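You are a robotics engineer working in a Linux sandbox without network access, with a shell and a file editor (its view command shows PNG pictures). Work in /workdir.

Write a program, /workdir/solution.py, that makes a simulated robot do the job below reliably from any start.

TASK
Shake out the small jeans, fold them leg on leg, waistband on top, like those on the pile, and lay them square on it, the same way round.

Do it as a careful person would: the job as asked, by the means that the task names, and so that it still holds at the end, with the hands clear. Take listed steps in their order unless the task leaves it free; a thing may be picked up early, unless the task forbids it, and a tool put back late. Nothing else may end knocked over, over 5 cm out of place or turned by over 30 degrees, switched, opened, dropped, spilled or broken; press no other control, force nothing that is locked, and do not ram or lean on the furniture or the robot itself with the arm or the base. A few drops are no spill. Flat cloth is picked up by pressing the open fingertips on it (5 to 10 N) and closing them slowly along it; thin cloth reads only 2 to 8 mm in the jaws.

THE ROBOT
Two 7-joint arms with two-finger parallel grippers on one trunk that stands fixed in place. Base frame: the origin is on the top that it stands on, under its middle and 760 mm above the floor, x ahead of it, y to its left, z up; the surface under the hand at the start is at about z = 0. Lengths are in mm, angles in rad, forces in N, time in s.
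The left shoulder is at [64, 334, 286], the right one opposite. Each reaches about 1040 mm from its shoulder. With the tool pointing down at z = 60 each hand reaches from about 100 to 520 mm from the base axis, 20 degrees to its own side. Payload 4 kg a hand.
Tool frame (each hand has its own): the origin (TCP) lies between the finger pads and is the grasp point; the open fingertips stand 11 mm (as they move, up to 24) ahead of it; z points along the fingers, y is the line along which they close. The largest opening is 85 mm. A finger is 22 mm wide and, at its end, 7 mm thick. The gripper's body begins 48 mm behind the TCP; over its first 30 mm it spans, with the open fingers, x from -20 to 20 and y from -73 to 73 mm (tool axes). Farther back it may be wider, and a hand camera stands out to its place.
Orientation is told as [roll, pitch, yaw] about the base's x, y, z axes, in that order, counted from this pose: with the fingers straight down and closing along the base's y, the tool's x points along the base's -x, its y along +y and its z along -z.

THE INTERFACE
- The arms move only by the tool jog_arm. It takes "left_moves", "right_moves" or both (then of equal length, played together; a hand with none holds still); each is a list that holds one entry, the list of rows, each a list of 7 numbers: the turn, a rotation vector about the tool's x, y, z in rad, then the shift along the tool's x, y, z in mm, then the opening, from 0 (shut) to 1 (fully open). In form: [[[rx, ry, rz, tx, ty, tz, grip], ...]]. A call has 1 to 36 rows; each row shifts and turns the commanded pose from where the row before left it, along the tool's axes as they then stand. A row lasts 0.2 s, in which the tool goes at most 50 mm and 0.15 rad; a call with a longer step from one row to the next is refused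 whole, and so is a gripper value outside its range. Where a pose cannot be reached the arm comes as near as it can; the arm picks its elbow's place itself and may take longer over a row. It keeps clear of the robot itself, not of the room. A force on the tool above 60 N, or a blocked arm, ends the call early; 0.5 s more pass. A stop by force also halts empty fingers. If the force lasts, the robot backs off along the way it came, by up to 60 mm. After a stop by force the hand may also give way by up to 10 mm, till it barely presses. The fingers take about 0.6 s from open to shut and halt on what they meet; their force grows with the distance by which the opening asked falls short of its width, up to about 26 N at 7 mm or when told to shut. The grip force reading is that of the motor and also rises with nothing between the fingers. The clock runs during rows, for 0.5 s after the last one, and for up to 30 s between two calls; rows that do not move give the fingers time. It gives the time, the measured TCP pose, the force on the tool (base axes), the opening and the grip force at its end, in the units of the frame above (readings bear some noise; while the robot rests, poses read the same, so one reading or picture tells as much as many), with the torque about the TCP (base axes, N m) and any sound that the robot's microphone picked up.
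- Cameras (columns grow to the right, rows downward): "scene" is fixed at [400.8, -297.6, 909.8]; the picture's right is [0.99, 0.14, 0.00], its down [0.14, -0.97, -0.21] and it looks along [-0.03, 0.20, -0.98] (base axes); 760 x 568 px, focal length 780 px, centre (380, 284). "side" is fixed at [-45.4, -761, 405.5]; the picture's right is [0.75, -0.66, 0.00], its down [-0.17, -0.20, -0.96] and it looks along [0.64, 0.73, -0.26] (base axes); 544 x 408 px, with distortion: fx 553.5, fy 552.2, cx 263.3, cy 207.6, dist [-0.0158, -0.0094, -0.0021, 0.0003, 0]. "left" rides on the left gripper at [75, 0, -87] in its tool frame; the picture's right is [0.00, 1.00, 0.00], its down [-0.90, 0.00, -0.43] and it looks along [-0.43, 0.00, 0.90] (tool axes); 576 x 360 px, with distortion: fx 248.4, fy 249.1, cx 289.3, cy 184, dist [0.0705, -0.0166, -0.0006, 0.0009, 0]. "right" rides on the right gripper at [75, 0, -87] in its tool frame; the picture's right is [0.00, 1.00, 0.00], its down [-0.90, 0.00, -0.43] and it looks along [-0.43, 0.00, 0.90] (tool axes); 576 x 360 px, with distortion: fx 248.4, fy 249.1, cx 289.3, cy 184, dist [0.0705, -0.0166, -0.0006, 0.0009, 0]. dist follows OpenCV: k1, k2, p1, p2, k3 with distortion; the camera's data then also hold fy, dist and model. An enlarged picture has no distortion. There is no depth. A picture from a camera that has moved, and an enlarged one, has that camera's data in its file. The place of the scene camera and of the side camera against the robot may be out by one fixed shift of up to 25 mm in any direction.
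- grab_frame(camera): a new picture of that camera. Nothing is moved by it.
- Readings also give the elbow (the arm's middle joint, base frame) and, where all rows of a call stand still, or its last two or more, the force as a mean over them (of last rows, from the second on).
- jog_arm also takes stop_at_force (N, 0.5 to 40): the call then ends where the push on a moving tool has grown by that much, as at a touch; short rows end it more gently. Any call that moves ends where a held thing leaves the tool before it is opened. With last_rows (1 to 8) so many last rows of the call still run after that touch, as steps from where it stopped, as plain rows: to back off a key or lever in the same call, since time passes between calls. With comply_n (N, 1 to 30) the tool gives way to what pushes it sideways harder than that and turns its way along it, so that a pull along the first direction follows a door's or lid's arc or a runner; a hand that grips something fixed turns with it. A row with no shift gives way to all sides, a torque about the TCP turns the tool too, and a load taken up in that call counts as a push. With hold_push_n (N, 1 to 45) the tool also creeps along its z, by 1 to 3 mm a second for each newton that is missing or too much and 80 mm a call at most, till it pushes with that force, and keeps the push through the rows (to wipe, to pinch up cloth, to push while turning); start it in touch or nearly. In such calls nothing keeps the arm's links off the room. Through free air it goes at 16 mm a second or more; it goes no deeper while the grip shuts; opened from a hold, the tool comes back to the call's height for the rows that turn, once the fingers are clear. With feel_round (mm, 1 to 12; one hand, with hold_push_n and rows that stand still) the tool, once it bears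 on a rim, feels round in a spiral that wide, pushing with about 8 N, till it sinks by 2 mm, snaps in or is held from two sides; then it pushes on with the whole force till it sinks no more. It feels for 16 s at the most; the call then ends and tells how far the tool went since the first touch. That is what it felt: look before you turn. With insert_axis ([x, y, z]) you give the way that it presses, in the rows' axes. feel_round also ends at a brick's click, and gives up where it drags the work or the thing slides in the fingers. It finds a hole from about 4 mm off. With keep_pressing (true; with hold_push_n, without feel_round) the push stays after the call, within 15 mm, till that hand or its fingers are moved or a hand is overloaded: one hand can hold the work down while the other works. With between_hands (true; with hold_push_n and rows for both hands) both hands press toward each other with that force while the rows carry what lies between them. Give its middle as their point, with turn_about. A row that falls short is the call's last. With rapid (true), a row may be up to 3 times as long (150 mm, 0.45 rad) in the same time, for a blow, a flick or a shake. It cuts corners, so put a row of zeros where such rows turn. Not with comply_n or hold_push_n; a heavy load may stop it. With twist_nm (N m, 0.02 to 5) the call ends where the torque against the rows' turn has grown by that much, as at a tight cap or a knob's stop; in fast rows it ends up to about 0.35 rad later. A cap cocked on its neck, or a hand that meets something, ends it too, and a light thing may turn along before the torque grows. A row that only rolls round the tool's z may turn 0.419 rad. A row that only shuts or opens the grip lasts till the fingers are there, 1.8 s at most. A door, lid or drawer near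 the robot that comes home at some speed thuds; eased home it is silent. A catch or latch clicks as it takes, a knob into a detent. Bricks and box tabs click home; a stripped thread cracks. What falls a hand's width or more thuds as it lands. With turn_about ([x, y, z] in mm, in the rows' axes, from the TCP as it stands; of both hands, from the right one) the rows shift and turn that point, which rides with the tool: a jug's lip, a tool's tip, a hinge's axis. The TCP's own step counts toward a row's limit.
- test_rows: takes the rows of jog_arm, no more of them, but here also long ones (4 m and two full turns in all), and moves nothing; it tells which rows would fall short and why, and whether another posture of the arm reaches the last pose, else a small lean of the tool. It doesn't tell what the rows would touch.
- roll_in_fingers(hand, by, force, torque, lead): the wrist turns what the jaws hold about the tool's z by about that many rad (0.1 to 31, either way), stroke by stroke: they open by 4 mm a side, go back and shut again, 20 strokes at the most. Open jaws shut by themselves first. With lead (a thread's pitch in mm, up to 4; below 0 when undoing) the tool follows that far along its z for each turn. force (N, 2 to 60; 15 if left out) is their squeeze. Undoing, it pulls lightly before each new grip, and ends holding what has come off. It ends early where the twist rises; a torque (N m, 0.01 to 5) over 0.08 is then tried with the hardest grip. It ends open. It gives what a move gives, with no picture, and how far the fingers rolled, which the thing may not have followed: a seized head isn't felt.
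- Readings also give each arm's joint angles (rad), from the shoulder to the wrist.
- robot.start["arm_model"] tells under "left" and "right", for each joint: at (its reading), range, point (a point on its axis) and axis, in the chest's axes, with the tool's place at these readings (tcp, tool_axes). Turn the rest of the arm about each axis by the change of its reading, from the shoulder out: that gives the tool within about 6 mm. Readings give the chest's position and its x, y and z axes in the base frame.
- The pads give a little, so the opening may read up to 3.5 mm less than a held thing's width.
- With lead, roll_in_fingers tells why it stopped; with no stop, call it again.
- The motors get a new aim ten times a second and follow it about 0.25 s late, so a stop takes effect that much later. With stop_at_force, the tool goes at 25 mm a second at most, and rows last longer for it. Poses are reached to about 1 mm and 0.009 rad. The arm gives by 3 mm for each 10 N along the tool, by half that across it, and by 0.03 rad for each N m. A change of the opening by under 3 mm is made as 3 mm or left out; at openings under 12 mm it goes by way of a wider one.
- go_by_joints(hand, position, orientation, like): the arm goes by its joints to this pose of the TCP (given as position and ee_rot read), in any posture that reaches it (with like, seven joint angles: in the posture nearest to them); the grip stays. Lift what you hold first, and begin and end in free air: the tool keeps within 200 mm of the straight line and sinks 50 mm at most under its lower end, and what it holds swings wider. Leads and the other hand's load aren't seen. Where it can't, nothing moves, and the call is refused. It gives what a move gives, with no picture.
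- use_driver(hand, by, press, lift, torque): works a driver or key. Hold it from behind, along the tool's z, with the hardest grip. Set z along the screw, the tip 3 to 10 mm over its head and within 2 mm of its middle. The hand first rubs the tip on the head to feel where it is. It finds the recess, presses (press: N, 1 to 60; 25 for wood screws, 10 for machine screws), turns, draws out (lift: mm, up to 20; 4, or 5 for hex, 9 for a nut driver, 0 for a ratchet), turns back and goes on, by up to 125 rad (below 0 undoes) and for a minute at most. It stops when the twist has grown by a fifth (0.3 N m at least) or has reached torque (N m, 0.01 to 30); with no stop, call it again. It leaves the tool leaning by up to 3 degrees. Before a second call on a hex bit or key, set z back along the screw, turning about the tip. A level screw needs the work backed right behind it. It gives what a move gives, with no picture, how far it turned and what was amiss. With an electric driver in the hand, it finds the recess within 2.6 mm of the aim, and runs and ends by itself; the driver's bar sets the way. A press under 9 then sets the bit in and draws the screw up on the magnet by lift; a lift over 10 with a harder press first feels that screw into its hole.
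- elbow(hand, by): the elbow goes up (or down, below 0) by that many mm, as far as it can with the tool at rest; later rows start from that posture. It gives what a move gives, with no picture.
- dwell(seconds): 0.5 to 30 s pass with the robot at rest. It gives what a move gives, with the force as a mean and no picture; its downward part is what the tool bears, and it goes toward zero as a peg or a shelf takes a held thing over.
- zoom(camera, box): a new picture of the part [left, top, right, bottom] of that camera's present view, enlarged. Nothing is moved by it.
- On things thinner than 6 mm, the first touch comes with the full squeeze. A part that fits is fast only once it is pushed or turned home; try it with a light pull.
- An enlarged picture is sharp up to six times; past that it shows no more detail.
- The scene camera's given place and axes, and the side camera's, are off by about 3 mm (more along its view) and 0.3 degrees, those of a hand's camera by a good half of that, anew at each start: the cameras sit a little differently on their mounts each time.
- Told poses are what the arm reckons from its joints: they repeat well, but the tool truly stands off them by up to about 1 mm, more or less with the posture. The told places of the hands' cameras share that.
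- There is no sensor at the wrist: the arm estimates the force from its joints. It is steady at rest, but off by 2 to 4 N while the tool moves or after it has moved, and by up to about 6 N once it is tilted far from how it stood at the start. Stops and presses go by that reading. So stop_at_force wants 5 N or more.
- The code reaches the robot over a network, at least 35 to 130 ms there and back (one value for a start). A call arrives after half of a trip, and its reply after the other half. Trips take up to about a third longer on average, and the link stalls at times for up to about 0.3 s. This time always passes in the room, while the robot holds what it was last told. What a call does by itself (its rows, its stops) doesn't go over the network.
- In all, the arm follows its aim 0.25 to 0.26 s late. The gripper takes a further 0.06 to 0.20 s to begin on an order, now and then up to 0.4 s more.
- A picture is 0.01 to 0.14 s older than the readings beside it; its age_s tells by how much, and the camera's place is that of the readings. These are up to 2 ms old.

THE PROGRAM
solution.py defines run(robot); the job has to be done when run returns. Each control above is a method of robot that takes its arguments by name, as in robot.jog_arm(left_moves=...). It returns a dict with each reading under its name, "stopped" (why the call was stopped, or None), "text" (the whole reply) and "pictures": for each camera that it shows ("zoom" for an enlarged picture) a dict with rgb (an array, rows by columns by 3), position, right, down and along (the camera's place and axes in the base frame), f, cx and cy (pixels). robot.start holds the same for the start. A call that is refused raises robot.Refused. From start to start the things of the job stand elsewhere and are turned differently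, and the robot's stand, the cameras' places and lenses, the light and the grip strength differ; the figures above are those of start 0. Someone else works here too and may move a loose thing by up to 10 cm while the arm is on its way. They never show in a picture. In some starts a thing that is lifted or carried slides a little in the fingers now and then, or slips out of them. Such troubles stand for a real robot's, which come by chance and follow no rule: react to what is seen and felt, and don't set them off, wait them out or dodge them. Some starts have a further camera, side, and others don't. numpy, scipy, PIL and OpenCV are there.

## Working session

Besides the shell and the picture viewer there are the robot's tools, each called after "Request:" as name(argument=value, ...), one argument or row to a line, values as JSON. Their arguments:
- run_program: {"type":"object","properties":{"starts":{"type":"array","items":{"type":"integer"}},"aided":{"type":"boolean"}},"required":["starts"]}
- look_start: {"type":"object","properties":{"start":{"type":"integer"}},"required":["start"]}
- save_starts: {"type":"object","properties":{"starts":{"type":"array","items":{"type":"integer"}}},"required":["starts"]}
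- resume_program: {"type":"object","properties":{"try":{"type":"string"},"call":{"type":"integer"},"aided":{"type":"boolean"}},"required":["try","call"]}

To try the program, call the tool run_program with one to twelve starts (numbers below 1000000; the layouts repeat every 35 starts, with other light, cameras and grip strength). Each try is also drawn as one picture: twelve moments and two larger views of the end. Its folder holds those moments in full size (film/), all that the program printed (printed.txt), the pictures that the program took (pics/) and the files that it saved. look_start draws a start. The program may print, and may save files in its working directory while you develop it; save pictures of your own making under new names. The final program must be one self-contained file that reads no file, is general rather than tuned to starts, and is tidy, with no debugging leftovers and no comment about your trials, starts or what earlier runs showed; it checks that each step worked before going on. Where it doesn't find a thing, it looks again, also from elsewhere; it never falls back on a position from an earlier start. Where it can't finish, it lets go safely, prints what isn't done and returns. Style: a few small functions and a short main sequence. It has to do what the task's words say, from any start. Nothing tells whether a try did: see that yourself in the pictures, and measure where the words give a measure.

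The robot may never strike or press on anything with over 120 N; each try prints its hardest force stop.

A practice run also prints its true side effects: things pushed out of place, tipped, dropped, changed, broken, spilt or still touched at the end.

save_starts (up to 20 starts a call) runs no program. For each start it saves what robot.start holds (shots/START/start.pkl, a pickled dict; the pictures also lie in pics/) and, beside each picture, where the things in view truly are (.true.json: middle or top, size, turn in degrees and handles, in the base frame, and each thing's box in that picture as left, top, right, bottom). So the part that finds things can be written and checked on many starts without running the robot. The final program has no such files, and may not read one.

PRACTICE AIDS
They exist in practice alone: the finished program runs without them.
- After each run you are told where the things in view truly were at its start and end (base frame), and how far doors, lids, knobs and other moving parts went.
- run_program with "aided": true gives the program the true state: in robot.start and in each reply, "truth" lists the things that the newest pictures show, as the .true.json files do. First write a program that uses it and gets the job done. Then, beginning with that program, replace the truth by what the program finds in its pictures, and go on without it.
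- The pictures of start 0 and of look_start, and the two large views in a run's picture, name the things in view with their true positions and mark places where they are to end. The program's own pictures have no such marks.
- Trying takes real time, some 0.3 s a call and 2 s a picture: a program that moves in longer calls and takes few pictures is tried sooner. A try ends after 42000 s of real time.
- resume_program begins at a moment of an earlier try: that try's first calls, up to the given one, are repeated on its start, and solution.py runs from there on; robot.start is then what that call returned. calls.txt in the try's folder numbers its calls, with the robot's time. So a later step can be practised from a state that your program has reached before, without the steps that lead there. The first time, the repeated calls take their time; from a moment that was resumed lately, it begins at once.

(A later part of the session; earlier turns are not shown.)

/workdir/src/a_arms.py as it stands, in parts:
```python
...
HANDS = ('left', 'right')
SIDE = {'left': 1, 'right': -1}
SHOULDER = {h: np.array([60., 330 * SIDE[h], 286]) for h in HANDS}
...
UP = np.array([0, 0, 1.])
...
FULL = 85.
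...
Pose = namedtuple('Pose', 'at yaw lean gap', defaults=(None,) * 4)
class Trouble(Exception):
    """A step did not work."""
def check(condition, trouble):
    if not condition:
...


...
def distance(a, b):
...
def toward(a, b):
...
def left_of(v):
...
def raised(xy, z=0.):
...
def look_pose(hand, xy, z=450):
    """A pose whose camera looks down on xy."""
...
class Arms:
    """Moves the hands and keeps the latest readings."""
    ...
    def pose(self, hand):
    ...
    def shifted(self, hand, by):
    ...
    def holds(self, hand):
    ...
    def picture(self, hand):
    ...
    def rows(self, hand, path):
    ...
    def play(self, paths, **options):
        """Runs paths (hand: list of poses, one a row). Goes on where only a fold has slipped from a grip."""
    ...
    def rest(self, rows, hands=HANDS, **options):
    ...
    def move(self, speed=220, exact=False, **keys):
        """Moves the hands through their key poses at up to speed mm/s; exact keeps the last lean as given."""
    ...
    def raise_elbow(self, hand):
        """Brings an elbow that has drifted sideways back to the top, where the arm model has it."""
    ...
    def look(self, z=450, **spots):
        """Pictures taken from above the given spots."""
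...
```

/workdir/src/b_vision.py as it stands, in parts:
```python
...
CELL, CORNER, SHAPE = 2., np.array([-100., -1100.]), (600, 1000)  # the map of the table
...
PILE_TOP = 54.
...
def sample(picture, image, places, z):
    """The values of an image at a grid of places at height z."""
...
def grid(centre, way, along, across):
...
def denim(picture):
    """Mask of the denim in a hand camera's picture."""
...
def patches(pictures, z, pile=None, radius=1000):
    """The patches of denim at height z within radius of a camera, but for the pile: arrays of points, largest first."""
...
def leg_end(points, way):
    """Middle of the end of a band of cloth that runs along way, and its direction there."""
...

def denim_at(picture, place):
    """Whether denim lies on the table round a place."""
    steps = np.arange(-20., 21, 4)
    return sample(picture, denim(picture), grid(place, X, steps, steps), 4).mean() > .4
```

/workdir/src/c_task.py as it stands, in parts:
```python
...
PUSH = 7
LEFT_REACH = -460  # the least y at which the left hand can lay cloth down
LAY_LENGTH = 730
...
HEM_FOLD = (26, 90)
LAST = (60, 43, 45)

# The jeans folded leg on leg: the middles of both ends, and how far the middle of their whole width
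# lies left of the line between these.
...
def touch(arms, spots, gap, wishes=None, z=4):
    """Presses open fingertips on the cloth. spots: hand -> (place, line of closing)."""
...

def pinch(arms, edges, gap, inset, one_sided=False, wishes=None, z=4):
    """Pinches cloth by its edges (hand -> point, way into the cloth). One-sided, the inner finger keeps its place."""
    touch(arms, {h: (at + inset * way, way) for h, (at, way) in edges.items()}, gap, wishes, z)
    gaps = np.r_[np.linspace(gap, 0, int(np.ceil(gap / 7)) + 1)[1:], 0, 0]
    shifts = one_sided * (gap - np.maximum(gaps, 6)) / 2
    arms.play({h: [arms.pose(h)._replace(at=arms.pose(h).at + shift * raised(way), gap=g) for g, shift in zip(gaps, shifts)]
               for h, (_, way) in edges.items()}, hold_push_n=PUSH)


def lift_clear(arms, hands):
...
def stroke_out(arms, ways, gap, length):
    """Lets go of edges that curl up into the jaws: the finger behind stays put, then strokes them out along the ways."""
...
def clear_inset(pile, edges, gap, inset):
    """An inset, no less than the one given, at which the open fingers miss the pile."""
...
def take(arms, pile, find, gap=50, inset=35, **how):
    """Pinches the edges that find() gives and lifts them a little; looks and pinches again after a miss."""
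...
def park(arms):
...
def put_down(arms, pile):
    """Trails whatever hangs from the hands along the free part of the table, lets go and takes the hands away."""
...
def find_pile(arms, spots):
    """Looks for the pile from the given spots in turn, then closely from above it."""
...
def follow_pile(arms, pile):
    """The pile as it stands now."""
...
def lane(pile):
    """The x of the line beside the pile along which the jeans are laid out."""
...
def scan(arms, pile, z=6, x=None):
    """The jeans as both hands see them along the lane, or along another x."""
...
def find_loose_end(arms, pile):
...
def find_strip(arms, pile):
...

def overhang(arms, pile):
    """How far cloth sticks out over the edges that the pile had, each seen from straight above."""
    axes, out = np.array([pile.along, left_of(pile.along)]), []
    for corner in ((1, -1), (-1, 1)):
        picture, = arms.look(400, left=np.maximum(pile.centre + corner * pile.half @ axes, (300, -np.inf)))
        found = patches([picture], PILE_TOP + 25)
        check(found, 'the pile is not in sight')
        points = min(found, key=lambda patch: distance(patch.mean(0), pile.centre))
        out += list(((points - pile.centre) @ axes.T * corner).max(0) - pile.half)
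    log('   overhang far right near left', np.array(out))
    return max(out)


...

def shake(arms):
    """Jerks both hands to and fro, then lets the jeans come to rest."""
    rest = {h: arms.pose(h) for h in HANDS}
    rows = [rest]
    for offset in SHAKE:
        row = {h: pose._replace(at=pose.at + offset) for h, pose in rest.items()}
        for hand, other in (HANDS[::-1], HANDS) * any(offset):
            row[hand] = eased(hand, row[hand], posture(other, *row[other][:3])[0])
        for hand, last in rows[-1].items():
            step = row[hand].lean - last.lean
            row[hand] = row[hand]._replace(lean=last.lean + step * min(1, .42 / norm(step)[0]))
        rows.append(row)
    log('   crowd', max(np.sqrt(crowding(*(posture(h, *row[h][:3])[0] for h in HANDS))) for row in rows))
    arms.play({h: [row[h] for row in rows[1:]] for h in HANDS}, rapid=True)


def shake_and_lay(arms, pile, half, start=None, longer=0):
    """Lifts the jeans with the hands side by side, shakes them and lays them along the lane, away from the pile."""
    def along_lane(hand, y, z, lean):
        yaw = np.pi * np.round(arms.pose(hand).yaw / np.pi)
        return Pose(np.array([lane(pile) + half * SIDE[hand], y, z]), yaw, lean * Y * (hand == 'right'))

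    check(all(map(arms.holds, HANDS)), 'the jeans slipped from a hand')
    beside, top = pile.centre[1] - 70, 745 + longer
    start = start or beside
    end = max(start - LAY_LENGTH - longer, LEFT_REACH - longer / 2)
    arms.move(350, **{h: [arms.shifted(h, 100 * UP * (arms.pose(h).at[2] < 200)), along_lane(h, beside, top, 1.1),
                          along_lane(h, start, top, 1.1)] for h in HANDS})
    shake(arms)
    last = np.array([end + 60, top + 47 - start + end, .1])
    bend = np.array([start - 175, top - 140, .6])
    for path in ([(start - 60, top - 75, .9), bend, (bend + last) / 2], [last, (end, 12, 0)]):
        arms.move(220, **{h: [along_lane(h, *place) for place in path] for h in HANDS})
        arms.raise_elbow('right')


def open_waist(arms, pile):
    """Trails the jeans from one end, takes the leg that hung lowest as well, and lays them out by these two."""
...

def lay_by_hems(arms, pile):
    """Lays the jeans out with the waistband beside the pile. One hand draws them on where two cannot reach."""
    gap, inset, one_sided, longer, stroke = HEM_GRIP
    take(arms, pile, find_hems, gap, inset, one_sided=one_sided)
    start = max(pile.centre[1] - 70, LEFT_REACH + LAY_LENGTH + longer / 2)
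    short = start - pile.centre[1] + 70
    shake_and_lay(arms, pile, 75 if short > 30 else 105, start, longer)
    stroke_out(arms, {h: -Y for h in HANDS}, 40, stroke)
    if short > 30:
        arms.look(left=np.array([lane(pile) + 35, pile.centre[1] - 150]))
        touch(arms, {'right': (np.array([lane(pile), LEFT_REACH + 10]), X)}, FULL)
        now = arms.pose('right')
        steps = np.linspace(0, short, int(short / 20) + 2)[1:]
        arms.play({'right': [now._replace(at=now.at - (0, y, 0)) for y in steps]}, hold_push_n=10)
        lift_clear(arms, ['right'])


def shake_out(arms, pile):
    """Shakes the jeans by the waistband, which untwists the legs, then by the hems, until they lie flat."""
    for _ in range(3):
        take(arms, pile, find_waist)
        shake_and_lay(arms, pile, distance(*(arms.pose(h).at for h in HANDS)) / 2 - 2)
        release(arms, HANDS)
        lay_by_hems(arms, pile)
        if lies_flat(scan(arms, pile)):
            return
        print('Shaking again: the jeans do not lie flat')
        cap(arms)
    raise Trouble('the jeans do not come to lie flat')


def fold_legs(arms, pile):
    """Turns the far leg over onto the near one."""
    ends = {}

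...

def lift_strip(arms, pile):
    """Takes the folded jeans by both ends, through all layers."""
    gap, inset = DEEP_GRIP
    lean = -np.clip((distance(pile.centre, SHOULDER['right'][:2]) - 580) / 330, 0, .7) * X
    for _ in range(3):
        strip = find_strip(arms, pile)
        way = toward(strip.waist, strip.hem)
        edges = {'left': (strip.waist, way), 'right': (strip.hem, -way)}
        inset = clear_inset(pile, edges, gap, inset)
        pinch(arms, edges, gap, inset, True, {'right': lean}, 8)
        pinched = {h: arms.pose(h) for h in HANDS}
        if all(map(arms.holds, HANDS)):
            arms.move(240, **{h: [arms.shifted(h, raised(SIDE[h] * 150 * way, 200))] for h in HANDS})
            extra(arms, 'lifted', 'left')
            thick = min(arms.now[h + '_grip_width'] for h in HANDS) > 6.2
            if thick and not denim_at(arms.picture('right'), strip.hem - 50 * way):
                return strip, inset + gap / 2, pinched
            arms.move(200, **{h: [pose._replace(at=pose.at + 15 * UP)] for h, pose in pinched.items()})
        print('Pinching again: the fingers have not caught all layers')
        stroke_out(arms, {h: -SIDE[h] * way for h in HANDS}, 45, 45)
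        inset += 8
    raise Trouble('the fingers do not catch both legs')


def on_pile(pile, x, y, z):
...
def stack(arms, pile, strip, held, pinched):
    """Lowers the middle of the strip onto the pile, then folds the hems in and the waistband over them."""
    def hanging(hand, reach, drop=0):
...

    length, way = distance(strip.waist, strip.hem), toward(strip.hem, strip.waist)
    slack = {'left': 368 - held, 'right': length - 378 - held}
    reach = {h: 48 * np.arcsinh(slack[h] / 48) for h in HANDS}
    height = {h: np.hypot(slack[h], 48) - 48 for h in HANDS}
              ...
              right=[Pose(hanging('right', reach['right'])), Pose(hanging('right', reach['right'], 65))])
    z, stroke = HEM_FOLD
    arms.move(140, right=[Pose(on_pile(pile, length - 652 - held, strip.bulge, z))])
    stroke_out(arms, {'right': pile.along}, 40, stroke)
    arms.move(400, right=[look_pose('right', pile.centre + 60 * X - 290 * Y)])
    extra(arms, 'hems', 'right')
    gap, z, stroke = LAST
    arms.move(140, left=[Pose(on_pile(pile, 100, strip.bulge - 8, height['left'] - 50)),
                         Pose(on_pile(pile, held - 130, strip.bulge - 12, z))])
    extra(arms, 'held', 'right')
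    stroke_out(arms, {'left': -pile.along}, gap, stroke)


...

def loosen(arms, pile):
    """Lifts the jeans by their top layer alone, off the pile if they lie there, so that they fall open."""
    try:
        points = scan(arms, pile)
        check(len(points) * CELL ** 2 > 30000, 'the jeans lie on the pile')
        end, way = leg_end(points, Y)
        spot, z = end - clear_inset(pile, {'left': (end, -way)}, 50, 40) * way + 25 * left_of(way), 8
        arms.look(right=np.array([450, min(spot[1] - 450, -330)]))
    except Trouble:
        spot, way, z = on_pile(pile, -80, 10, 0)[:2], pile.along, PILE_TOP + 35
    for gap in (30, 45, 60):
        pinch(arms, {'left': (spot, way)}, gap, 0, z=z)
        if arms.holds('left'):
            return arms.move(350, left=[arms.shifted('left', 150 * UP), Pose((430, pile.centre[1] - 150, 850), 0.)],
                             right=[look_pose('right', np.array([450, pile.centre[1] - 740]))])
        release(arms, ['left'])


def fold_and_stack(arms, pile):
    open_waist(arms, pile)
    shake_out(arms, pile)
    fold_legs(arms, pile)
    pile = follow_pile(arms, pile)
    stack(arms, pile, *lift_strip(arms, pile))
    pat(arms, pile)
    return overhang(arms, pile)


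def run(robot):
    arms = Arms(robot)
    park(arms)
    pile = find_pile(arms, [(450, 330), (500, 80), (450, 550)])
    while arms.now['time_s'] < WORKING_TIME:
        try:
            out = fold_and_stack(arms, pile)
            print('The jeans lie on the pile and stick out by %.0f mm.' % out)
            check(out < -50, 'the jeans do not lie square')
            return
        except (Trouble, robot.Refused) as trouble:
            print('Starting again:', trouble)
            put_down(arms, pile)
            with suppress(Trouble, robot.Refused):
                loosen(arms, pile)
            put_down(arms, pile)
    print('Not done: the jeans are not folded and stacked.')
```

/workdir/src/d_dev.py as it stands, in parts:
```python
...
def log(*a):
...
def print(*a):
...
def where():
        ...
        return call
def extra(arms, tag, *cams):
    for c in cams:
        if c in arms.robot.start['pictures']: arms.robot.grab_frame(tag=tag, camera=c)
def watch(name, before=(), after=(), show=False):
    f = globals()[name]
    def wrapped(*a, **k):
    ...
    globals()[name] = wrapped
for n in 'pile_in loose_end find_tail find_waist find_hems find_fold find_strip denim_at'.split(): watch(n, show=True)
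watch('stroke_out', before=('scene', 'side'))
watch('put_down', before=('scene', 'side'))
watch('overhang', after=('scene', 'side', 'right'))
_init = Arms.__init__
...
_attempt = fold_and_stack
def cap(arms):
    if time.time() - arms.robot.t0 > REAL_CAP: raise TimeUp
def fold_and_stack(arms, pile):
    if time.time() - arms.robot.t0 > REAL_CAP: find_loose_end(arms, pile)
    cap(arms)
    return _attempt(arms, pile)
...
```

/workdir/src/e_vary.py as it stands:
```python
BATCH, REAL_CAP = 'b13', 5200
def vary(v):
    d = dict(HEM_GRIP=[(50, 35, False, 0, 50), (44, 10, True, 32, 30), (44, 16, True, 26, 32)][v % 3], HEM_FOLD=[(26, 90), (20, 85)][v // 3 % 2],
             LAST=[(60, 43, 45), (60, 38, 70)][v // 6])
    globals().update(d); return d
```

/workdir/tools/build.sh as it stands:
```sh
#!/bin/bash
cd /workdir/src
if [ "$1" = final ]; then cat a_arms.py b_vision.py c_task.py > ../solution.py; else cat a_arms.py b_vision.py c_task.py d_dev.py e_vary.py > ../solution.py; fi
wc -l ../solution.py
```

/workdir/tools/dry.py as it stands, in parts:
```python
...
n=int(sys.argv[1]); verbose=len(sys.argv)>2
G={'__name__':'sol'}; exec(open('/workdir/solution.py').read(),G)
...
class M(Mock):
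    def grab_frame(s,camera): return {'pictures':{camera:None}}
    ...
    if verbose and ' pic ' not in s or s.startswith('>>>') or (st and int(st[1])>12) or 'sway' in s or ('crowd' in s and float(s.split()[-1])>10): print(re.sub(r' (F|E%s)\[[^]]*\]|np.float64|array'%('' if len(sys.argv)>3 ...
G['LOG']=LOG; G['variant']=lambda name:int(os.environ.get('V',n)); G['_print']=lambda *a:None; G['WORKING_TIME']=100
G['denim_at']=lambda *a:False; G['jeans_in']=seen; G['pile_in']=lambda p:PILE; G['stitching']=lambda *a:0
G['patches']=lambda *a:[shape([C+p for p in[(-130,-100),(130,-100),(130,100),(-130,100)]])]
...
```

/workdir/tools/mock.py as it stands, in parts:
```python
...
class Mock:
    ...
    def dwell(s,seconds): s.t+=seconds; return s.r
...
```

View /workdir/viz/a.png

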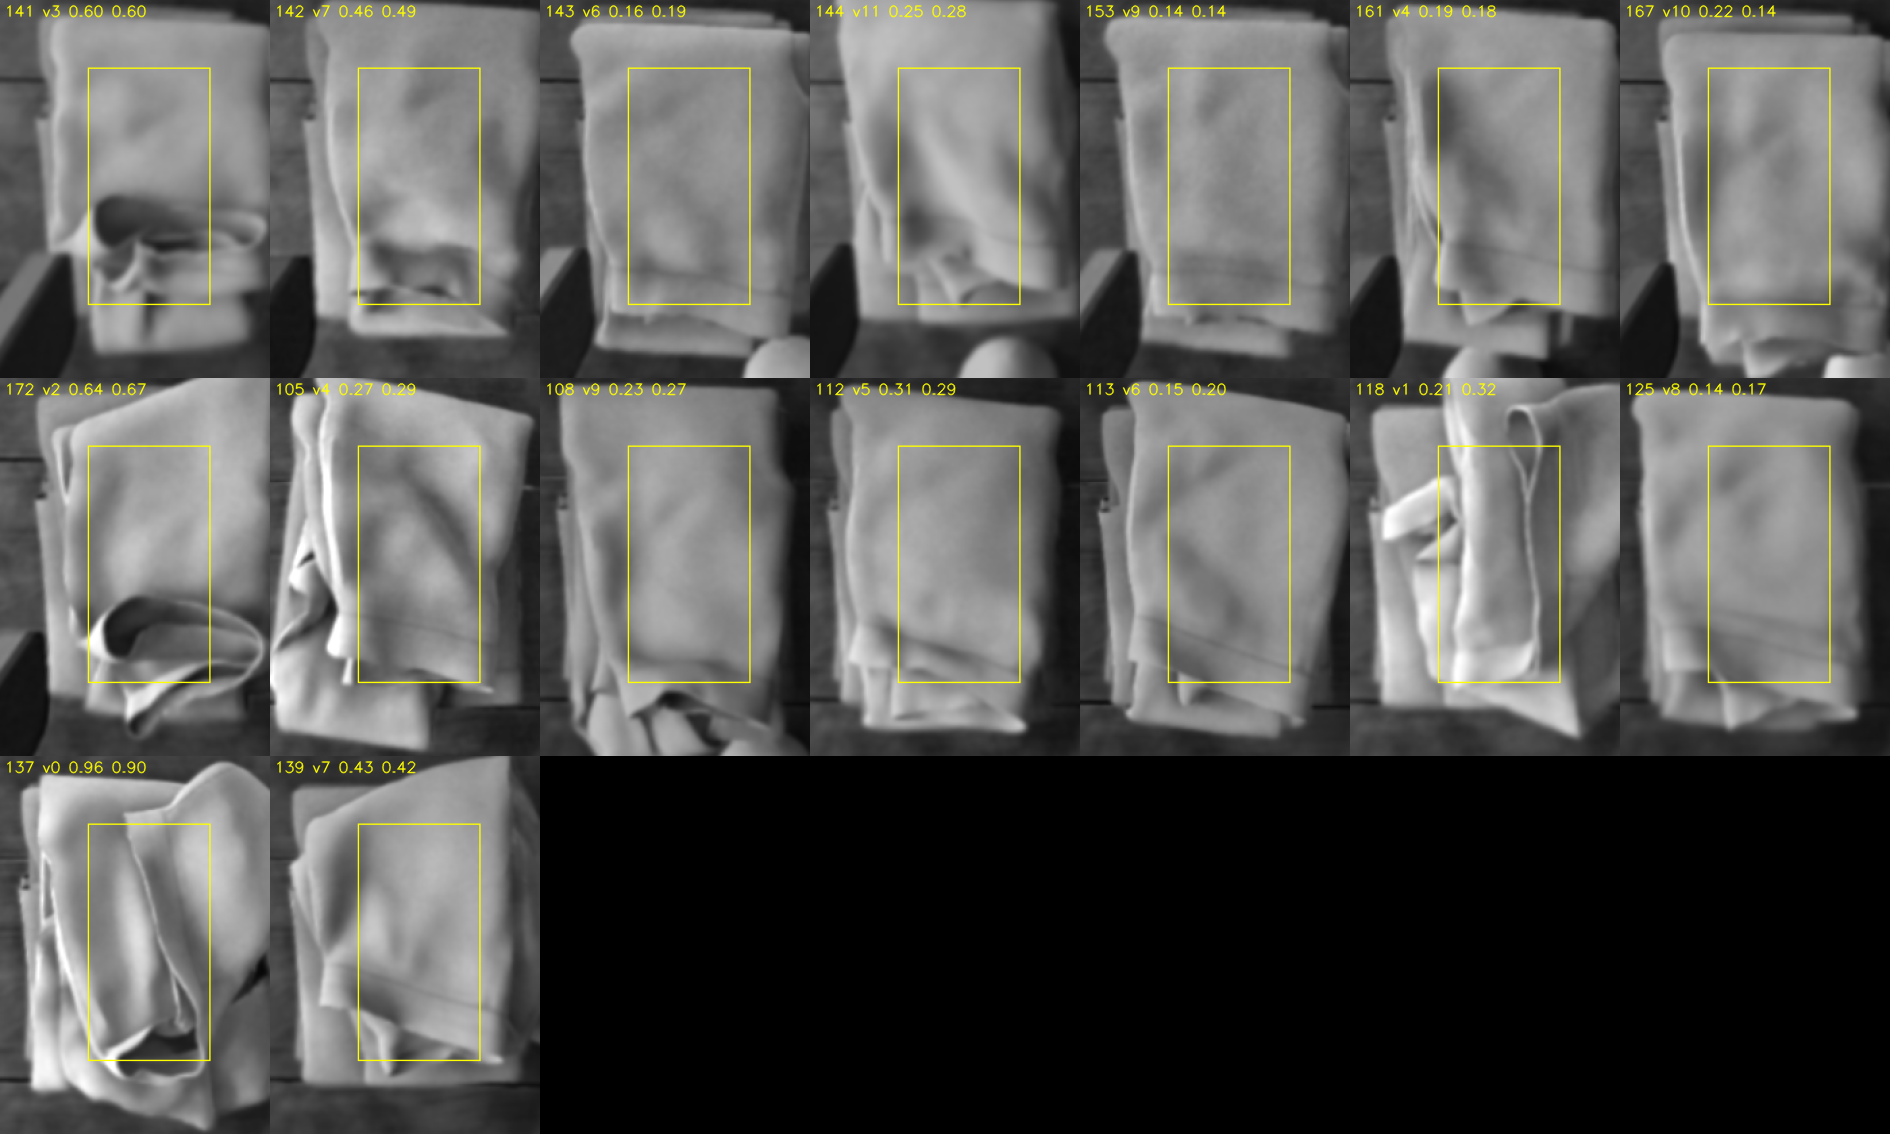

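```bash
cd /workdir; cp src/c_task.py tools/old/c13.py; python3 - <<'E'
import re
p='/workdir/src/c_task.py'; s=open(p).read()
def rep(a,b,n=1):
    global s
    assert s.count(a)==n,(a,s.count(a)); s=s.replace(a,b)
def fn(name,new):
    global s
    m=re.search(r'^def '+name+r'\(.*?(?=^\n\n(?:def |# -)|\Z)',s,re.S|re.M); s=s[:m.start()]+new.lstrip('\n')+s[m.end():]
rep(s[s.index('LEFT_REACH = '):s.index('# The jeans folded leg on leg')],'''LEFT_REACH = -468  # the least y at which the left hand can lay cloth down
LAY_END = 830  # how far from the pile's middle the hands come down
WORKING_TIME = 720  # no new attempt is begun after that many seconds
SHAKE = [(0, -30, 100), (0, 0, 0)] * 3 + [(0, -135, 0), (0, 0, 0)] * 7
LAY_START, GLIDE = 35, [(20, 22), (250, 125)]
HEM_INSET = 55

''')
rep('''def shake(arms):
    """Jerks both hands to and fro, then lets the jeans come to rest."""''','''def shake(arms):
    """Jerks both hands up and down, then to and fro, and lets the jeans come to rest."""''')
rep('''    arms.play({h: [row[h] for row in rows[1:]] for h in HANDS}, rapid=True)
''','''    arms.play({h: [row[h] for row in rows[1:]] for h in HANDS}, rapid=True)
    extra(arms, 'swing')
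    arms.rest(22)
''')
fn('shake_and_lay','''
def shake_and_lay(arms, pile, half, top=745, shift=0):
    """Lifts the jeans with the hands side by side, shakes them and lays them along the lane, away from the pile.

    The hands sink gently at first, so that the lower end trails out and is not tucked under.
    """
    def along_lane(hand, y, z, lean):
        yaw = np.pi * np.round(arms.pose(hand).yaw / np.pi)
        return Pose(np.array([lane(pile) + half * SIDE[hand], y, z]), yaw, lean * Y * (hand == 'right'))

    check(all(map(arms.holds, HANDS)), 'the jeans slipped from a hand')
    beside, start = pile.centre[1] - 70, pile.centre[1] - LAY_START + shift
    end = max(pile.centre[1] - LAY_END, LEFT_REACH)
    arms.move(350, **{h: [arms.shifted(h, 100 * UP * (arms.pose(h).at[2] < 200)), along_lane(h, beside, top, 1.1),
                          along_lane(h, start, top, 1.1)] for h in HANDS})
    shake(arms)
    first, bend = (np.array([start - ahead, top - down, 1.1 - ahead / 450]) for ahead, down in GLIDE)
    last = np.array([end + 60, max(bend[1] - 1.25 * (bend[0] - end - 60), 62), .1])
    for path in ([first, bend, (bend + last) / 2], [last, (end, 12, 0)]):
        arms.move(220, **{h: [along_lane(h, *place) for place in path] for h in HANDS})
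        arms.raise_elbow('right')
''')
fn('lay_by_hems','''
def lay_by_hems(arms, pile):
    """Lays the jeans out with the waistband beside the pile. One hand draws them on where two cannot reach."""
    take(arms, pile, find_hems, 44, 10, one_sided=True)
    short = max(LEFT_REACH - pile.centre[1] + LAY_END, 0)
    shake_and_lay(arms, pile, 75 if short > 30 else 105, 777, short)
    stroke_out(arms, {h: -Y for h in HANDS}, 40, 30)
    if short > 30:
        arms.look(left=np.array([lane(pile) + 35, pile.centre[1] - 150]))
        touch(arms, {'right': (np.array([lane(pile), LEFT_REACH + 18]), X)}, FULL)
        now = arms.pose('right')
        steps = np.linspace(0, short, int(short / 20) + 2)[1:]
        arms.play({'right': [now._replace(at=now.at - (0, y, 0)) for y in steps]}, hold_push_n=10)
        lift_clear(arms, ['right'])
''')
rep('''def pinch(arms, edges, gap, inset, one_sided=False, wishes=None, z=4):''','''def pinch(arms, edges, gap, inset, one_sided=False, wishes=None, z=4):''')
fn('lift_strip','''
def lift_strip(arms, pile):
    """Takes the folded jeans by both ends, through all layers. Tells how far from its end each hand holds them."""
    lean = -np.clip((distance(pile.centre, SHOULDER['right'][:2]) - 580) / 330, 0, .7) * X
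    for hem_inset in (HEM_INSET, 87 - HEM_INSET, 72):
        strip = find_strip(arms, pile)
        way = toward(strip.waist, strip.hem)
        inset = {'left': clear_inset(pile, {'left': (strip.waist, way)}, 80, 55), 'right': hem_inset}
        edges = {'left': (strip.waist + inset['left'] * way, way), 'right': (strip.hem - hem_inset * way, -way)}
        pinch(arms, edges, 80, 0, True, {'right': lean}, 8)
        pinched = {h: arms.pose(h) for h in HANDS}
        if all(map(arms.holds, HANDS)):
            arms.move(240, **{h: [arms.shifted(h, raised(SIDE[h] * 150 * way, 200))] for h in HANDS})
            extra(arms, 'lifted', 'left')
            if not left_behind(arms.picture('right'), strip.hem, -way) and arms.now['left_grip_width'] > 5.8:
                return strip, {h: inset[h] + 40 for h in HANDS}, pinched
            arms.move(200, **{h: [pose._replace(at=pose.at + 15 * UP)] for h, pose in pinched.items()})
        print('Pinching again: the fingers have not caught all layers')
        stroke_out(arms, {h: -SIDE[h] * way for h in HANDS}, 45, 60)
    raise Trouble('the fingers do not catch both legs')
''')
rep("slack = {'left': 368 - held, 'right': length - 378 - held}","slack = {'left': 368 - held['left'], 'right': length - 378 - held['right']}")
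rep('''    z, stroke = HEM_FOLD
    arms.move(140, right=[Pose(on_pile(pile, length - 652 - held, strip.bulge, z))])
    stroke_out(arms, {'right': pile.along}, 40, stroke)
''','''    arms.move(140, right=[Pose(on_pile(pile, length - 652 - held['right'], strip.bulge, 26))])
    stroke_out(arms, {'right': pile.along}, 40, 90)
''')
rep('''    gap, z, stroke = LAST
''','')
rep("Pose(on_pile(pile, held - 130, strip.bulge - 12, z))])","Pose(on_pile(pile, held['left'] - 125, strip.bulge - 12, 38))])")
rep("stroke_out(arms, {'left': -pile.along}, gap, stroke)","stroke_out(arms, {'left': -pile.along}, 60, 78)")
fn('overhang','''
def corner_view(arms, pile, corner):
    """A picture from straight above a corner of the pile."""
    spot = pile.centre + corner * pile.half @ np.array([pile.along, left_of(pile.along)])
    return arms.look(400, left=np.maximum(spot, (220, -np.inf)))[0]


def overhang(picture, pile, corner):
    """How far cloth sticks out over the two edges that meet at a corner of the pile."""
    found = patches([picture], PILE_TOP + 25)
    check(found, 'the pile is not in sight')
    points = min(found, key=lambda patch: distance(patch.mean(0), pile.centre))
    out = ((points - pile.centre) @ np.array([pile.along, left_of(pile.along)]).T * corner).max(0) - pile.half
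    log('   overhang', corner, out)
    return out.max()
''')
fn('pat','''
def smooth(arms, pile):
    """Strokes a waistband that stands up flat, then presses it and the far fold down."""
    for z in (44, 38):
        if rumpled(corner_view(arms, pile, FAR_RIGHT), pile) < .38:
            break
        arms.move(350, left=[Pose(on_pile(pile, 25, -15, 140), gap=30)])
        arms.move(120, left=[Pose(on_pile(pile, 25, -15, z)), Pose(on_pile(pile, -110, -15, z))])
        lift_clear(arms, ['left'])
    for x in (-98, 108):
        spot = on_pile(pile, x, -25 * (x < 0), 0)[:2]
        extra(arms, 'pat', 'side', 'right')
        touch(arms, {'left': (spot, left_of(pile.along))}, FULL, z=PILE_TOP + 40)
        arms.rest(2, ['left'], hold_push_n=14)
        lift_clear(arms, ['left'])


def inspect(arms, pile):
    views = {corner: corner_view(arms, pile, corner) for corner in (NEAR_LEFT, FAR_RIGHT)}
    out = max(overhang(picture, pile, corner) for corner, picture in views.items())
    check(rumpled(views[FAR_RIGHT], pile) < .52, 'the waistband does not lie flat')
    check(out < 17, 'the jeans stick out over the pile by %.0f mm' % out)
''')
fn('loosen','''
def loosen(arms, pile):
    """Lifts the jeans by their top layer, off the pile if they lie there, and trails them out so that they fall open."""
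    for gap in (35, 50, 70):
        try:
            points = scan(arms, pile)
            check(len(points) * CELL ** 2 > 30000, 'the jeans lie on the pile')
            end, way = leg_end(points, Y)
            spot, z = end - clear_inset(pile, {'left': (end, -way)}, gap, 40) * way + 25 * left_of(way), 8
            arms.look(right=np.array([450, min(spot[1] - 450, -330)]))
        except Trouble:
            spot, way, z = on_pile(pile, gap - 85, 0, 0)[:2], pile.along, PILE_TOP + 22
        with suppress(Trouble):
            pinch(arms, {'left': (spot, way)}, gap, 0, z=z)
            check(arms.holds('left'), 'the fingers do not catch the cloth')
            arms.move(300, left=[arms.shifted('left', 150 * UP), Pose((430, pile.centre[1] - 150, 850), 0.)],
                      right=[look_pose('right', np.array([450, pile.centre[1] - 740]))])
            return put_down(arms, pile)
        put_down(arms, pile)
''')
fn('fold_and_stack','''
def fold_and_stack(arms, pile):
    open_waist(arms, pile)
    shake_out(arms, pile)
    fold_legs(arms, pile)
    pile = follow_pile(arms, pile)
    stack(arms, pile, *lift_strip(arms, pile))
    smooth(arms, pile)
    inspect(arms, pile)
''')
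fn('run','''
def run(robot):
    arms = Arms(robot)
    try:
        park(arms)
        pile = find_pile(arms, [(450, 330), (500, 80), (450, 550)])
        check(abs(pile.along[1]) < .5, 'both hands cannot reach a free stretch of table beside the pile')
    except (Trouble, robot.Refused) as trouble:
        return print('Not done, the jeans are not folded:', trouble)
    for attempt in range(8):
        try:
            if attempt:
                loosen(arms, pile)
            fold_and_stack(arms, pile)
            return print('Done: the jeans lie folded on the pile.')
        except (Trouble, robot.Refused) as trouble:
            print('This attempt failed:', trouble)
            put_down(arms, pile)
        if arms.now['time_s'] > WORKING_TIME:
            break
    print('Not done: the jeans do not lie neatly folded on the pile.')
''')
rep("# The jeans folded leg on leg","FAR_RIGHT, NEAR_LEFT = (1, -1), (-1, 1)  # corners of the pile\n\n# The jeans folded leg on leg")
s=s.replace("HEM_INSET = 55\n\nFAR_RIGHT","HEM_INSET = 55\nFAR_RIGHT")
open(p,'w').write(s)

p='/workdir/src/b_vision.py'; s=open(p).read()
s=s[:s.index('def denim_at')]+'''def left_behind(picture, end, way):
    """Whether denim still lies on the table from end on along way, as far as the picture shows that stretch."""
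    places = grid(end, way, np.arange(20., 111, 10), np.arange(-50., 51, 10))
    mask = denim(picture)
    return sample(picture, mask, places, 4).sum() > .6 * sample(picture, np.ones_like(mask), places, 4).sum()


def rumpled(picture, pile):
    """The depth of the shadows that run across the top of the jeans on the pile."""
    places = grid(pile.centre, pile.along, np.arange(-110., 115), np.arange(-55., 35))
    blue = cv2.GaussianBlur(picture['rgb'][..., 2].astype(np.float32), (0, 0), .7)
    light = np.log(sample(picture, blue, places, PILE_TOP + 48) + 5)
    return np.percentile(cv2.morphologyEx(light, cv2.MORPH_BLACKHAT, np.ones((31, 1), np.uint8))[25:-25], 98)


'''
open(p,'w').write(s)

p='/workdir/src/d_dev.py'; s=open(p).read()
rep("    if time.time() - arms.robot.t0 > REAL_CAP: find_loose_end(arms, pile)\n","")
rep("find_strip denim_at'","find_strip left_behind rumpled'")
rep("watch('overhang', after=","watch('inspect', before=")
rep('''def extra(arms, tag, *cams):
''','''def extra(arms, tag, *cams):
    if tag == 'swing' and SWING and 'shake_out' in where():
        for _ in range(7):
            arms.robot.grab_frame(tag=tag, camera='left'); arms.now = arms.robot.dwell(seconds=.5)
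''')
rep("    cap(arms)\n    return _attempt(arms, pile)\n","    cap(arms)\n    return _attempt(arms, pile)\n_loosen = loosen\ndef loosen(arms, pile):\n    if time.time() - arms.robot.t0 > REAL_CAP + 3600: raise TimeUp\n    _loosen(arms, pile)\n")
open(p,'w').write(s)
open('/workdir/src/e_vary.py','w').write('''BATCH, REAL_CAP = 'b14', 4500
def vary(v):
    d = dict(LAY_START=(35, 5)[v % 2], GLIDE=([(20, 22), (250, 125)], [(20, 12), (290, 122)])[v % 2], HEM_INSET=(55, 32)[v // 2 % 2], SWING=v >= 8)
    globals().update(d); return d
''')
p='/workdir/tools/dry.py'; s=open(p).read()
rep("G['denim_at']=lambda *a:False","G['left_behind']=lambda *a:False; G['rumpled']=lambda *a:.6")
rep("G['WORKING_TIME']=100","G['WORKING_TIME']=300")
open(p,'w').write(s)
E
tools/build.sh; for n in 0 1 2 3 4 5 7 8 12 13 20 21 23 25 30 32 34; do (V=1 python3 tools/dry.py $n > /tmp/dry_$n.txt 2>&1 &) ; done; sleep 100; nproc; cat /tmp/dry_{0,1,2,3,4,5,7,8,12,13,20,21,23,25,30,32,34}.txt | grep -v "sway\|waistband does not lie flat\|Not done" | cut -c1-220
```

```text
1052 ../solution.py
2
```

```bash
sleep 120; cd /workdir; pgrep -f dry.py | wc -l; cat /tmp/dry_{0,1,2,3,4,5,7,8,12,13,20,21,23,25,30,32,34}.txt | grep -v "sway\|waistband does not lie flat\|Not done" | cut -c1-220
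```

```text
0
==== 0 [325. 164.]
#34 [65.3/29] open_waist.shake_and_lay.move s26 l:[530,-270,450] w7 L[28,-27] Y0 r:[270,-269,450] w7 L[-3,3] Y0 
#213 [339.0/141] open_waist.shake_and_lay.move s26 l:[530,-270,450] w7 L[28,-27] Y0 r:[270,-269,450] w7 L[-3,3] Y0 
[] 525 196
   elbow left wall gap 332.0 at 122.0
   elbow right wall gap 269.0 at 62.0 wardrobe 304.0 at 36.0
==== 1 [475. 414.]
[] 505 186
   elbow left wall gap 187.0 at 256.0
   elbow right wall gap 133.0 at 36.0 wardrobe 126.0 at 141.0
==== 2 [425. 464.]
[(97.2, 'left', 9, 19), (97.2, 'left', 10, 47), (97.2, 'left', 11, 73), (97.2, 'left', 12, 95), (97.2, 'left', 13, 115), (97.2, 'left', 14, 134), (97.2, 'left', 15, 154), (97.2, 'left', 16, 173)] 506 194
   elbow left wall gap 234.0 at 257.0
   elbow right wall gap 183.0 at 36.0 wardrobe 93.0 at 132.0
==== 3 [275. 414.]
[] 506 196
   elbow left wall gap 327.0 at 204.0
   elbow right wall gap 333.0 at 36.0 wardrobe 187.0 at 132.0
==== 4 [275. 364.]
[] 506 194
   elbow left wall gap 330.0 at 204.0
   elbow right wall gap 334.0 at 36.0 wardrobe 208.0 at 70.0
==== 5 [375. 364.]
[] 505 189
   elbow left wall gap 288.0 at 260.0
   elbow right wall gap 233.0 at 36.0 wardrobe 119.0 at 70.0
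==== 7 [425. 164.]
#34 [65.3/28] open_waist.shake_and_lay.move s26 l:[530,-269,450] w7 L[28,-26] Y0 r:[270,-270,450] w7 L[-3,3] Y0 
#213 [338.8/129] open_waist.shake_and_lay.move s26 l:[530,-269,450] w7 L[28,-26] Y0 r:[270,-270,450] w7 L[-3,3] Y0 
[] 524 188
   elbow left wall gap 232.0 at 122.0
   elbow right wall gap 169.0 at 62.0 wardrobe 262.0 at 169.0
==== 8 [325. 464.]
[] 506 190
   elbow left wall gap 330.0 at 256.0
   elbow right wall gap 282.0 at 36.0 wardrobe 116.0 at 132.0
==== 12 [425.  64.]
>>> This attempt failed: there is no clear way for the arms
#36 [63.7/41] put_down s72 l:[539,53,738] w85.0 L[46,-31] Y0 r:[273,69,737] w85.0 L[15,51] Y0 
#45 [80.2/44] loosen.loosen.pinch.touch.move s23 l:[566,-328,114] w35.0 L[60,6] Y5 r:[394,-777,450] w85.0 L[10,-6] Y0 
#46 [81.2/46] loosen.loosen.pinch.touch.move s30 l:[576,-327,20] w35.0 L[60,6] Y5 r:[394,-777,450] w85.0 L[10,-6] Y0 
>>> This attempt failed: there is no clear way for the arms
#87 [156.4/95] put_down s72 l:[539,53,738] w85.0 L[46,-31] Y0 r:[273,69,737] w85.0 L[15,51] Y0 
#96 [173.0/99] loosen.loosen.pinch.touch.move s23 l:[566,-328,114] w35.0 L[60,6] Y5 r:[394,-777,450] w85.0 L[10,-6] Y0 
#97 [173.9/100] loosen.loosen.pinch.touch.move s30 l:[576,-327,20] w35.0 L[60,6] Y5 r:[394,-777,450] w85.0 L[10,-6] Y0 
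>>> This attempt failed: there is no clear way for the arms
#138 [249.1/149] put_down s72 l:[539,53,738] w85.0 L[46,-31] Y0 r:[273,69,737] w85.0 L[15,51] Y0 
#147 [265.6/153] loosen.loosen.pinch.touch.move s23 l:[566,-328,114] w35.0 L[60,6] Y5 r:[394,-777,450] w85.0 L[10,-6] Y0 
#148 [266.6/154] loosen.loosen.pinch.touch.move s30 l:[576,-327,20] w35.0 L[60,6] Y5 r:[394,-777,450] w85.0 L[10,-6] Y0 
>>> This attempt failed: there is no clear way for the arms
#189 [341.8/194] put_down s72 l:[539,53,738] w85.0 L[46,-31] Y0 r:[273,69,737] w85.0 L[15,51] Y0 
[] 348 194
   elbow left wall gap 235.0 at 36.0
   elbow right wall gap 201.0 at 53.0 wardrobe 360.0 at 88.0
==== 13 [325. 414.]
[] 505 188
   elbow left wall gap 329.0 at 204.0
   elbow right wall gap 283.0 at 36.0 wardrobe 168.0 at 132.0
==== 20 [325. 364.]
[] 505 187
   elbow left wall gap 331.0 at 204.0
   elbow right wall gap 284.0 at 36.0 wardrobe 162.0 at 70.0
==== 21 [275. 314.]
[] 523 195
   elbow left wall gap 345.0 at 213.0
   elbow right wall gap 337.0 at 36.0 wardrobe 255.0 at 69.0
==== 23 [225. 164.]
>>> This attempt failed: there is no clear way for the arms
#36 [63.1/36] put_down s58 l:[489,154,737] w85.0 L[44,-23] Y0 r:[223,169,738] w85.0 L[14,54] Y-0 
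>>> This attempt failed: there is no clear way for the arms
#87 [154.8/84] put_down s58 l:[489,154,737] w85.0 L[44,-23] Y0 r:[223,169,738] w85.0 L[14,54] Y-0 
>>> This attempt failed: there is no clear way for the arms
#138 [246.5/133] put_down s58 l:[489,154,737] w85.0 L[44,-23] Y0 r:[223,169,738] w85.0 L[14,54] Y-0 
>>> This attempt failed: there is no clear way for the arms
#189 [338.2/181] put_down s58 l:[489,154,737] w85.0 L[44,-23] Y0 r:[223,169,738] w85.0 L[14,54] Y-0 
[] 344 182
   elbow left wall gap 441.0 at 36.0
   elbow right wall gap 389.0 at 36.0 wardrobe 410.0 at 88.0
==== 25 [475. 214.]
[] 523 182
   elbow left wall gap 182.0 at 122.0
   elbow right wall gap 135.0 at 36.0 wardrobe 211.0 at 168.0
==== 30 [475. 114.]
#34 [65.5/27] open_waist.shake_and_lay.move s45 l:[530,-294,481] w7 L[30,-33] Y0 r:[270,-295,481] w7 L[1,1] Y-0 
#50 [99.7/49] shake_out.shake_and_lay.move s19 l:[492,-294,481] w7 L[23,-34] Y0 r:[308,-295,481] w7 L[4,7] Y0 
#213 [339.6/138] open_waist.shake_and_lay.move s45 l:[530,-294,481] w7 L[30,-33] Y0 r:[270,-295,481] w7 L[1,1] Y-0 
#229 [373.8/160] shake_out.shake_and_lay.move s19 l:[492,-294,481] w7 L[23,-34] Y0 r:[308,-295,481] w7 L[4,7] Y0 
[] 526 195
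   elbow left wall gap 185.0 at 36.0
   elbow right wall gap 115.0 at 63.0 wardrobe 266.0 at 170.0
==== 32 [425. 364.]
[] 505 187
   elbow left wall gap 237.0 at 260.0
   elbow right wall gap 183.0 at 36.0 wardrobe 78.0 at 70.0
==== 34 [375. 414.]
[] 505 188
   elbow left wall gap 285.0 at 260.0
   elbow right wall gap 233.0 at 36.0 wardrobe 159.0 at 132.0
```

```bash
cd /workdir; python3 - <<'E'
p='/workdir/src/c_task.py'; s=open(p).read()
def rep(a,b,n=1):
    global s
    assert s.count(a)==n,(a,s.count(a)); s=s.replace(a,b)
rep("pile.centre[1] - LAY_START + shift","min(pile.centre[1] - LAY_START, 432) + shift")
rep("    first, bend = (np.array([start - ahead, top - down, 1.1 - ahead / 450]) for ahead, down in GLIDE)\n",
"    room = min((start - end) / (LAY_END - LAY_START), 1)\n    first, bend = (np.array([start - room * ahead, top - down, 1.1 - ahead / 450]) for ahead, down in GLIDE)\n")
open(p,'w').write(s)
p='/workdir/tools/dry.py'; s=open(p).read()
rep("G['WORKING_TIME']=300","G['WORKING_TIME']=int(os.environ.get('T',50))")
open(p,'w').write(s)
E
tools/build.sh; for v in 0 1; do (for n in 0 2 8 12 23 30; do V=$v python3 tools/dry.py $n; done > /tmp/dry_v$v.txt 2>&1 &) ; done; sleep 75; cat /tmp/dry_v?.txt | grep -v "sway\|waistband does not lie flat\|Not done\|elbow" | cut -c1-220
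```

```text
1053 ../solution.py
==== 0 [325. 164.]
[] 250 11
==== 2 [425. 464.]
[] 241 10
==== 8 [325. 464.]
[] 241 10
==== 12 [425.  64.]
#34 [65.3/4] open_waist.shake_and_lay.move s23 l:[530,-268,445] w7 L[26,-27] Y0 r:[270,-268,445] w7 L[-4,4] Y-0 
[] 251 12
==== 23 [225. 164.]
#34 [65.1/2] open_waist.shake_and_lay.move s18 l:[480,-233,402] w7 L[19,-17] Y0 r:[220,-233,402] w7 L[-11,0] Y0 
[] 250 12
==== 30 [475. 114.]
[] 250 8
==== 0 [325. 164.]
[] 250 11
==== 2 [425. 464.]
[] 241 11
==== 8 [325. 464.]
[] 241 10
==== 12 [425.  64.]
#34 [65.7/3] open_waist.shake_and_lay.move s24 l:[530,-267,447] w7 L[27,-27] Y0 r:[270,-267,447] w7 L[-3,3] Y0 
[] 252 11
==== 23 [225. 164.]
#34 [65.5/2] open_waist.shake_and_lay.move s20 l:[480,-235,406] w7 L[19,-18] Y0 r:[220,-235,406] w7 L[-10,-2] Y-0 
[] 251 12
==== 30 [475. 114.]
[] 251 8
```

```bash
cd /workdir; python3 - <<'E'
p='/workdir/src/d_dev.py'; s=open(p).read()
s=s.replace("def cap(arms):\n    if time.time() - arms.robot.t0 > REAL_CAP: raise TimeUp","def cap(arms, more=3200):\n    if time.time() - arms.robot.t0 > REAL_CAP + more: raise TimeUp")
s=s.replace("    cap(arms)\n    return _attempt","    cap(arms, 0)\n    return _attempt").replace("    if time.time() - arms.robot.t0 > REAL_CAP + 3600: raise TimeUp\n","    cap(arms, 5400)\n")
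open(p,'w').write(s)
E
sed -i 's/4500/3900/' src/e_vary.py; tools/build.sh; V=9 python3 tools/dry.py 3; tail -22 solution.py; ls var | grep b14
```

```text
1053 ../solution.py
==== 3 [275. 414.]
   sway {'left': (-2.47),'right': (1.35)} {'left': ([4.28e-16,1.57e-01]),'right': ([8.02e-16,5.75e-01])}
>>> This attempt failed: the waistband does not lie flat
>>> Not done: the jeans do not lie neatly folded on the pile.
[] 249 3
   elbow left wall gap 327.0 at 211.0
   elbow right wall gap 333.0 at 36.0 wardrobe 187.0 at 139.0
def init(self, robot): _init(self, robot); robot.arms = self
Arms.__init__ = init
_attempt = fold_and_stack
def cap(arms, more=3200):
    if time.time() - arms.robot.t0 > REAL_CAP + more: raise TimeUp
def fold_and_stack(arms, pile):
    cap(arms, 0)
    return _attempt(arms, pile)
_loosen = loosen
def loosen(arms, pile):
    cap(arms, 5400)
    _loosen(arms, pile)
real_run = run
def run(robot):
    v = variant(BATCH) % 12; log('variant', v, vary(v))
    try: real_run(Spy(robot))
    except TimeUp: print('time up')
    except Exception: print(traceback.format_exc()[-900:])
BATCH, REAL_CAP = 'b14', 3900
def vary(v):
    d = dict(LAY_START=(35, 5)[v % 2], GLIDE=([(20, 22), (250, 125)], [(20, 12), (290, 122)])[v % 2], HEM_INSET=(55, 32)[v // 2 % 2], SWING=v >= 8)
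    globals().update(d); return d
```

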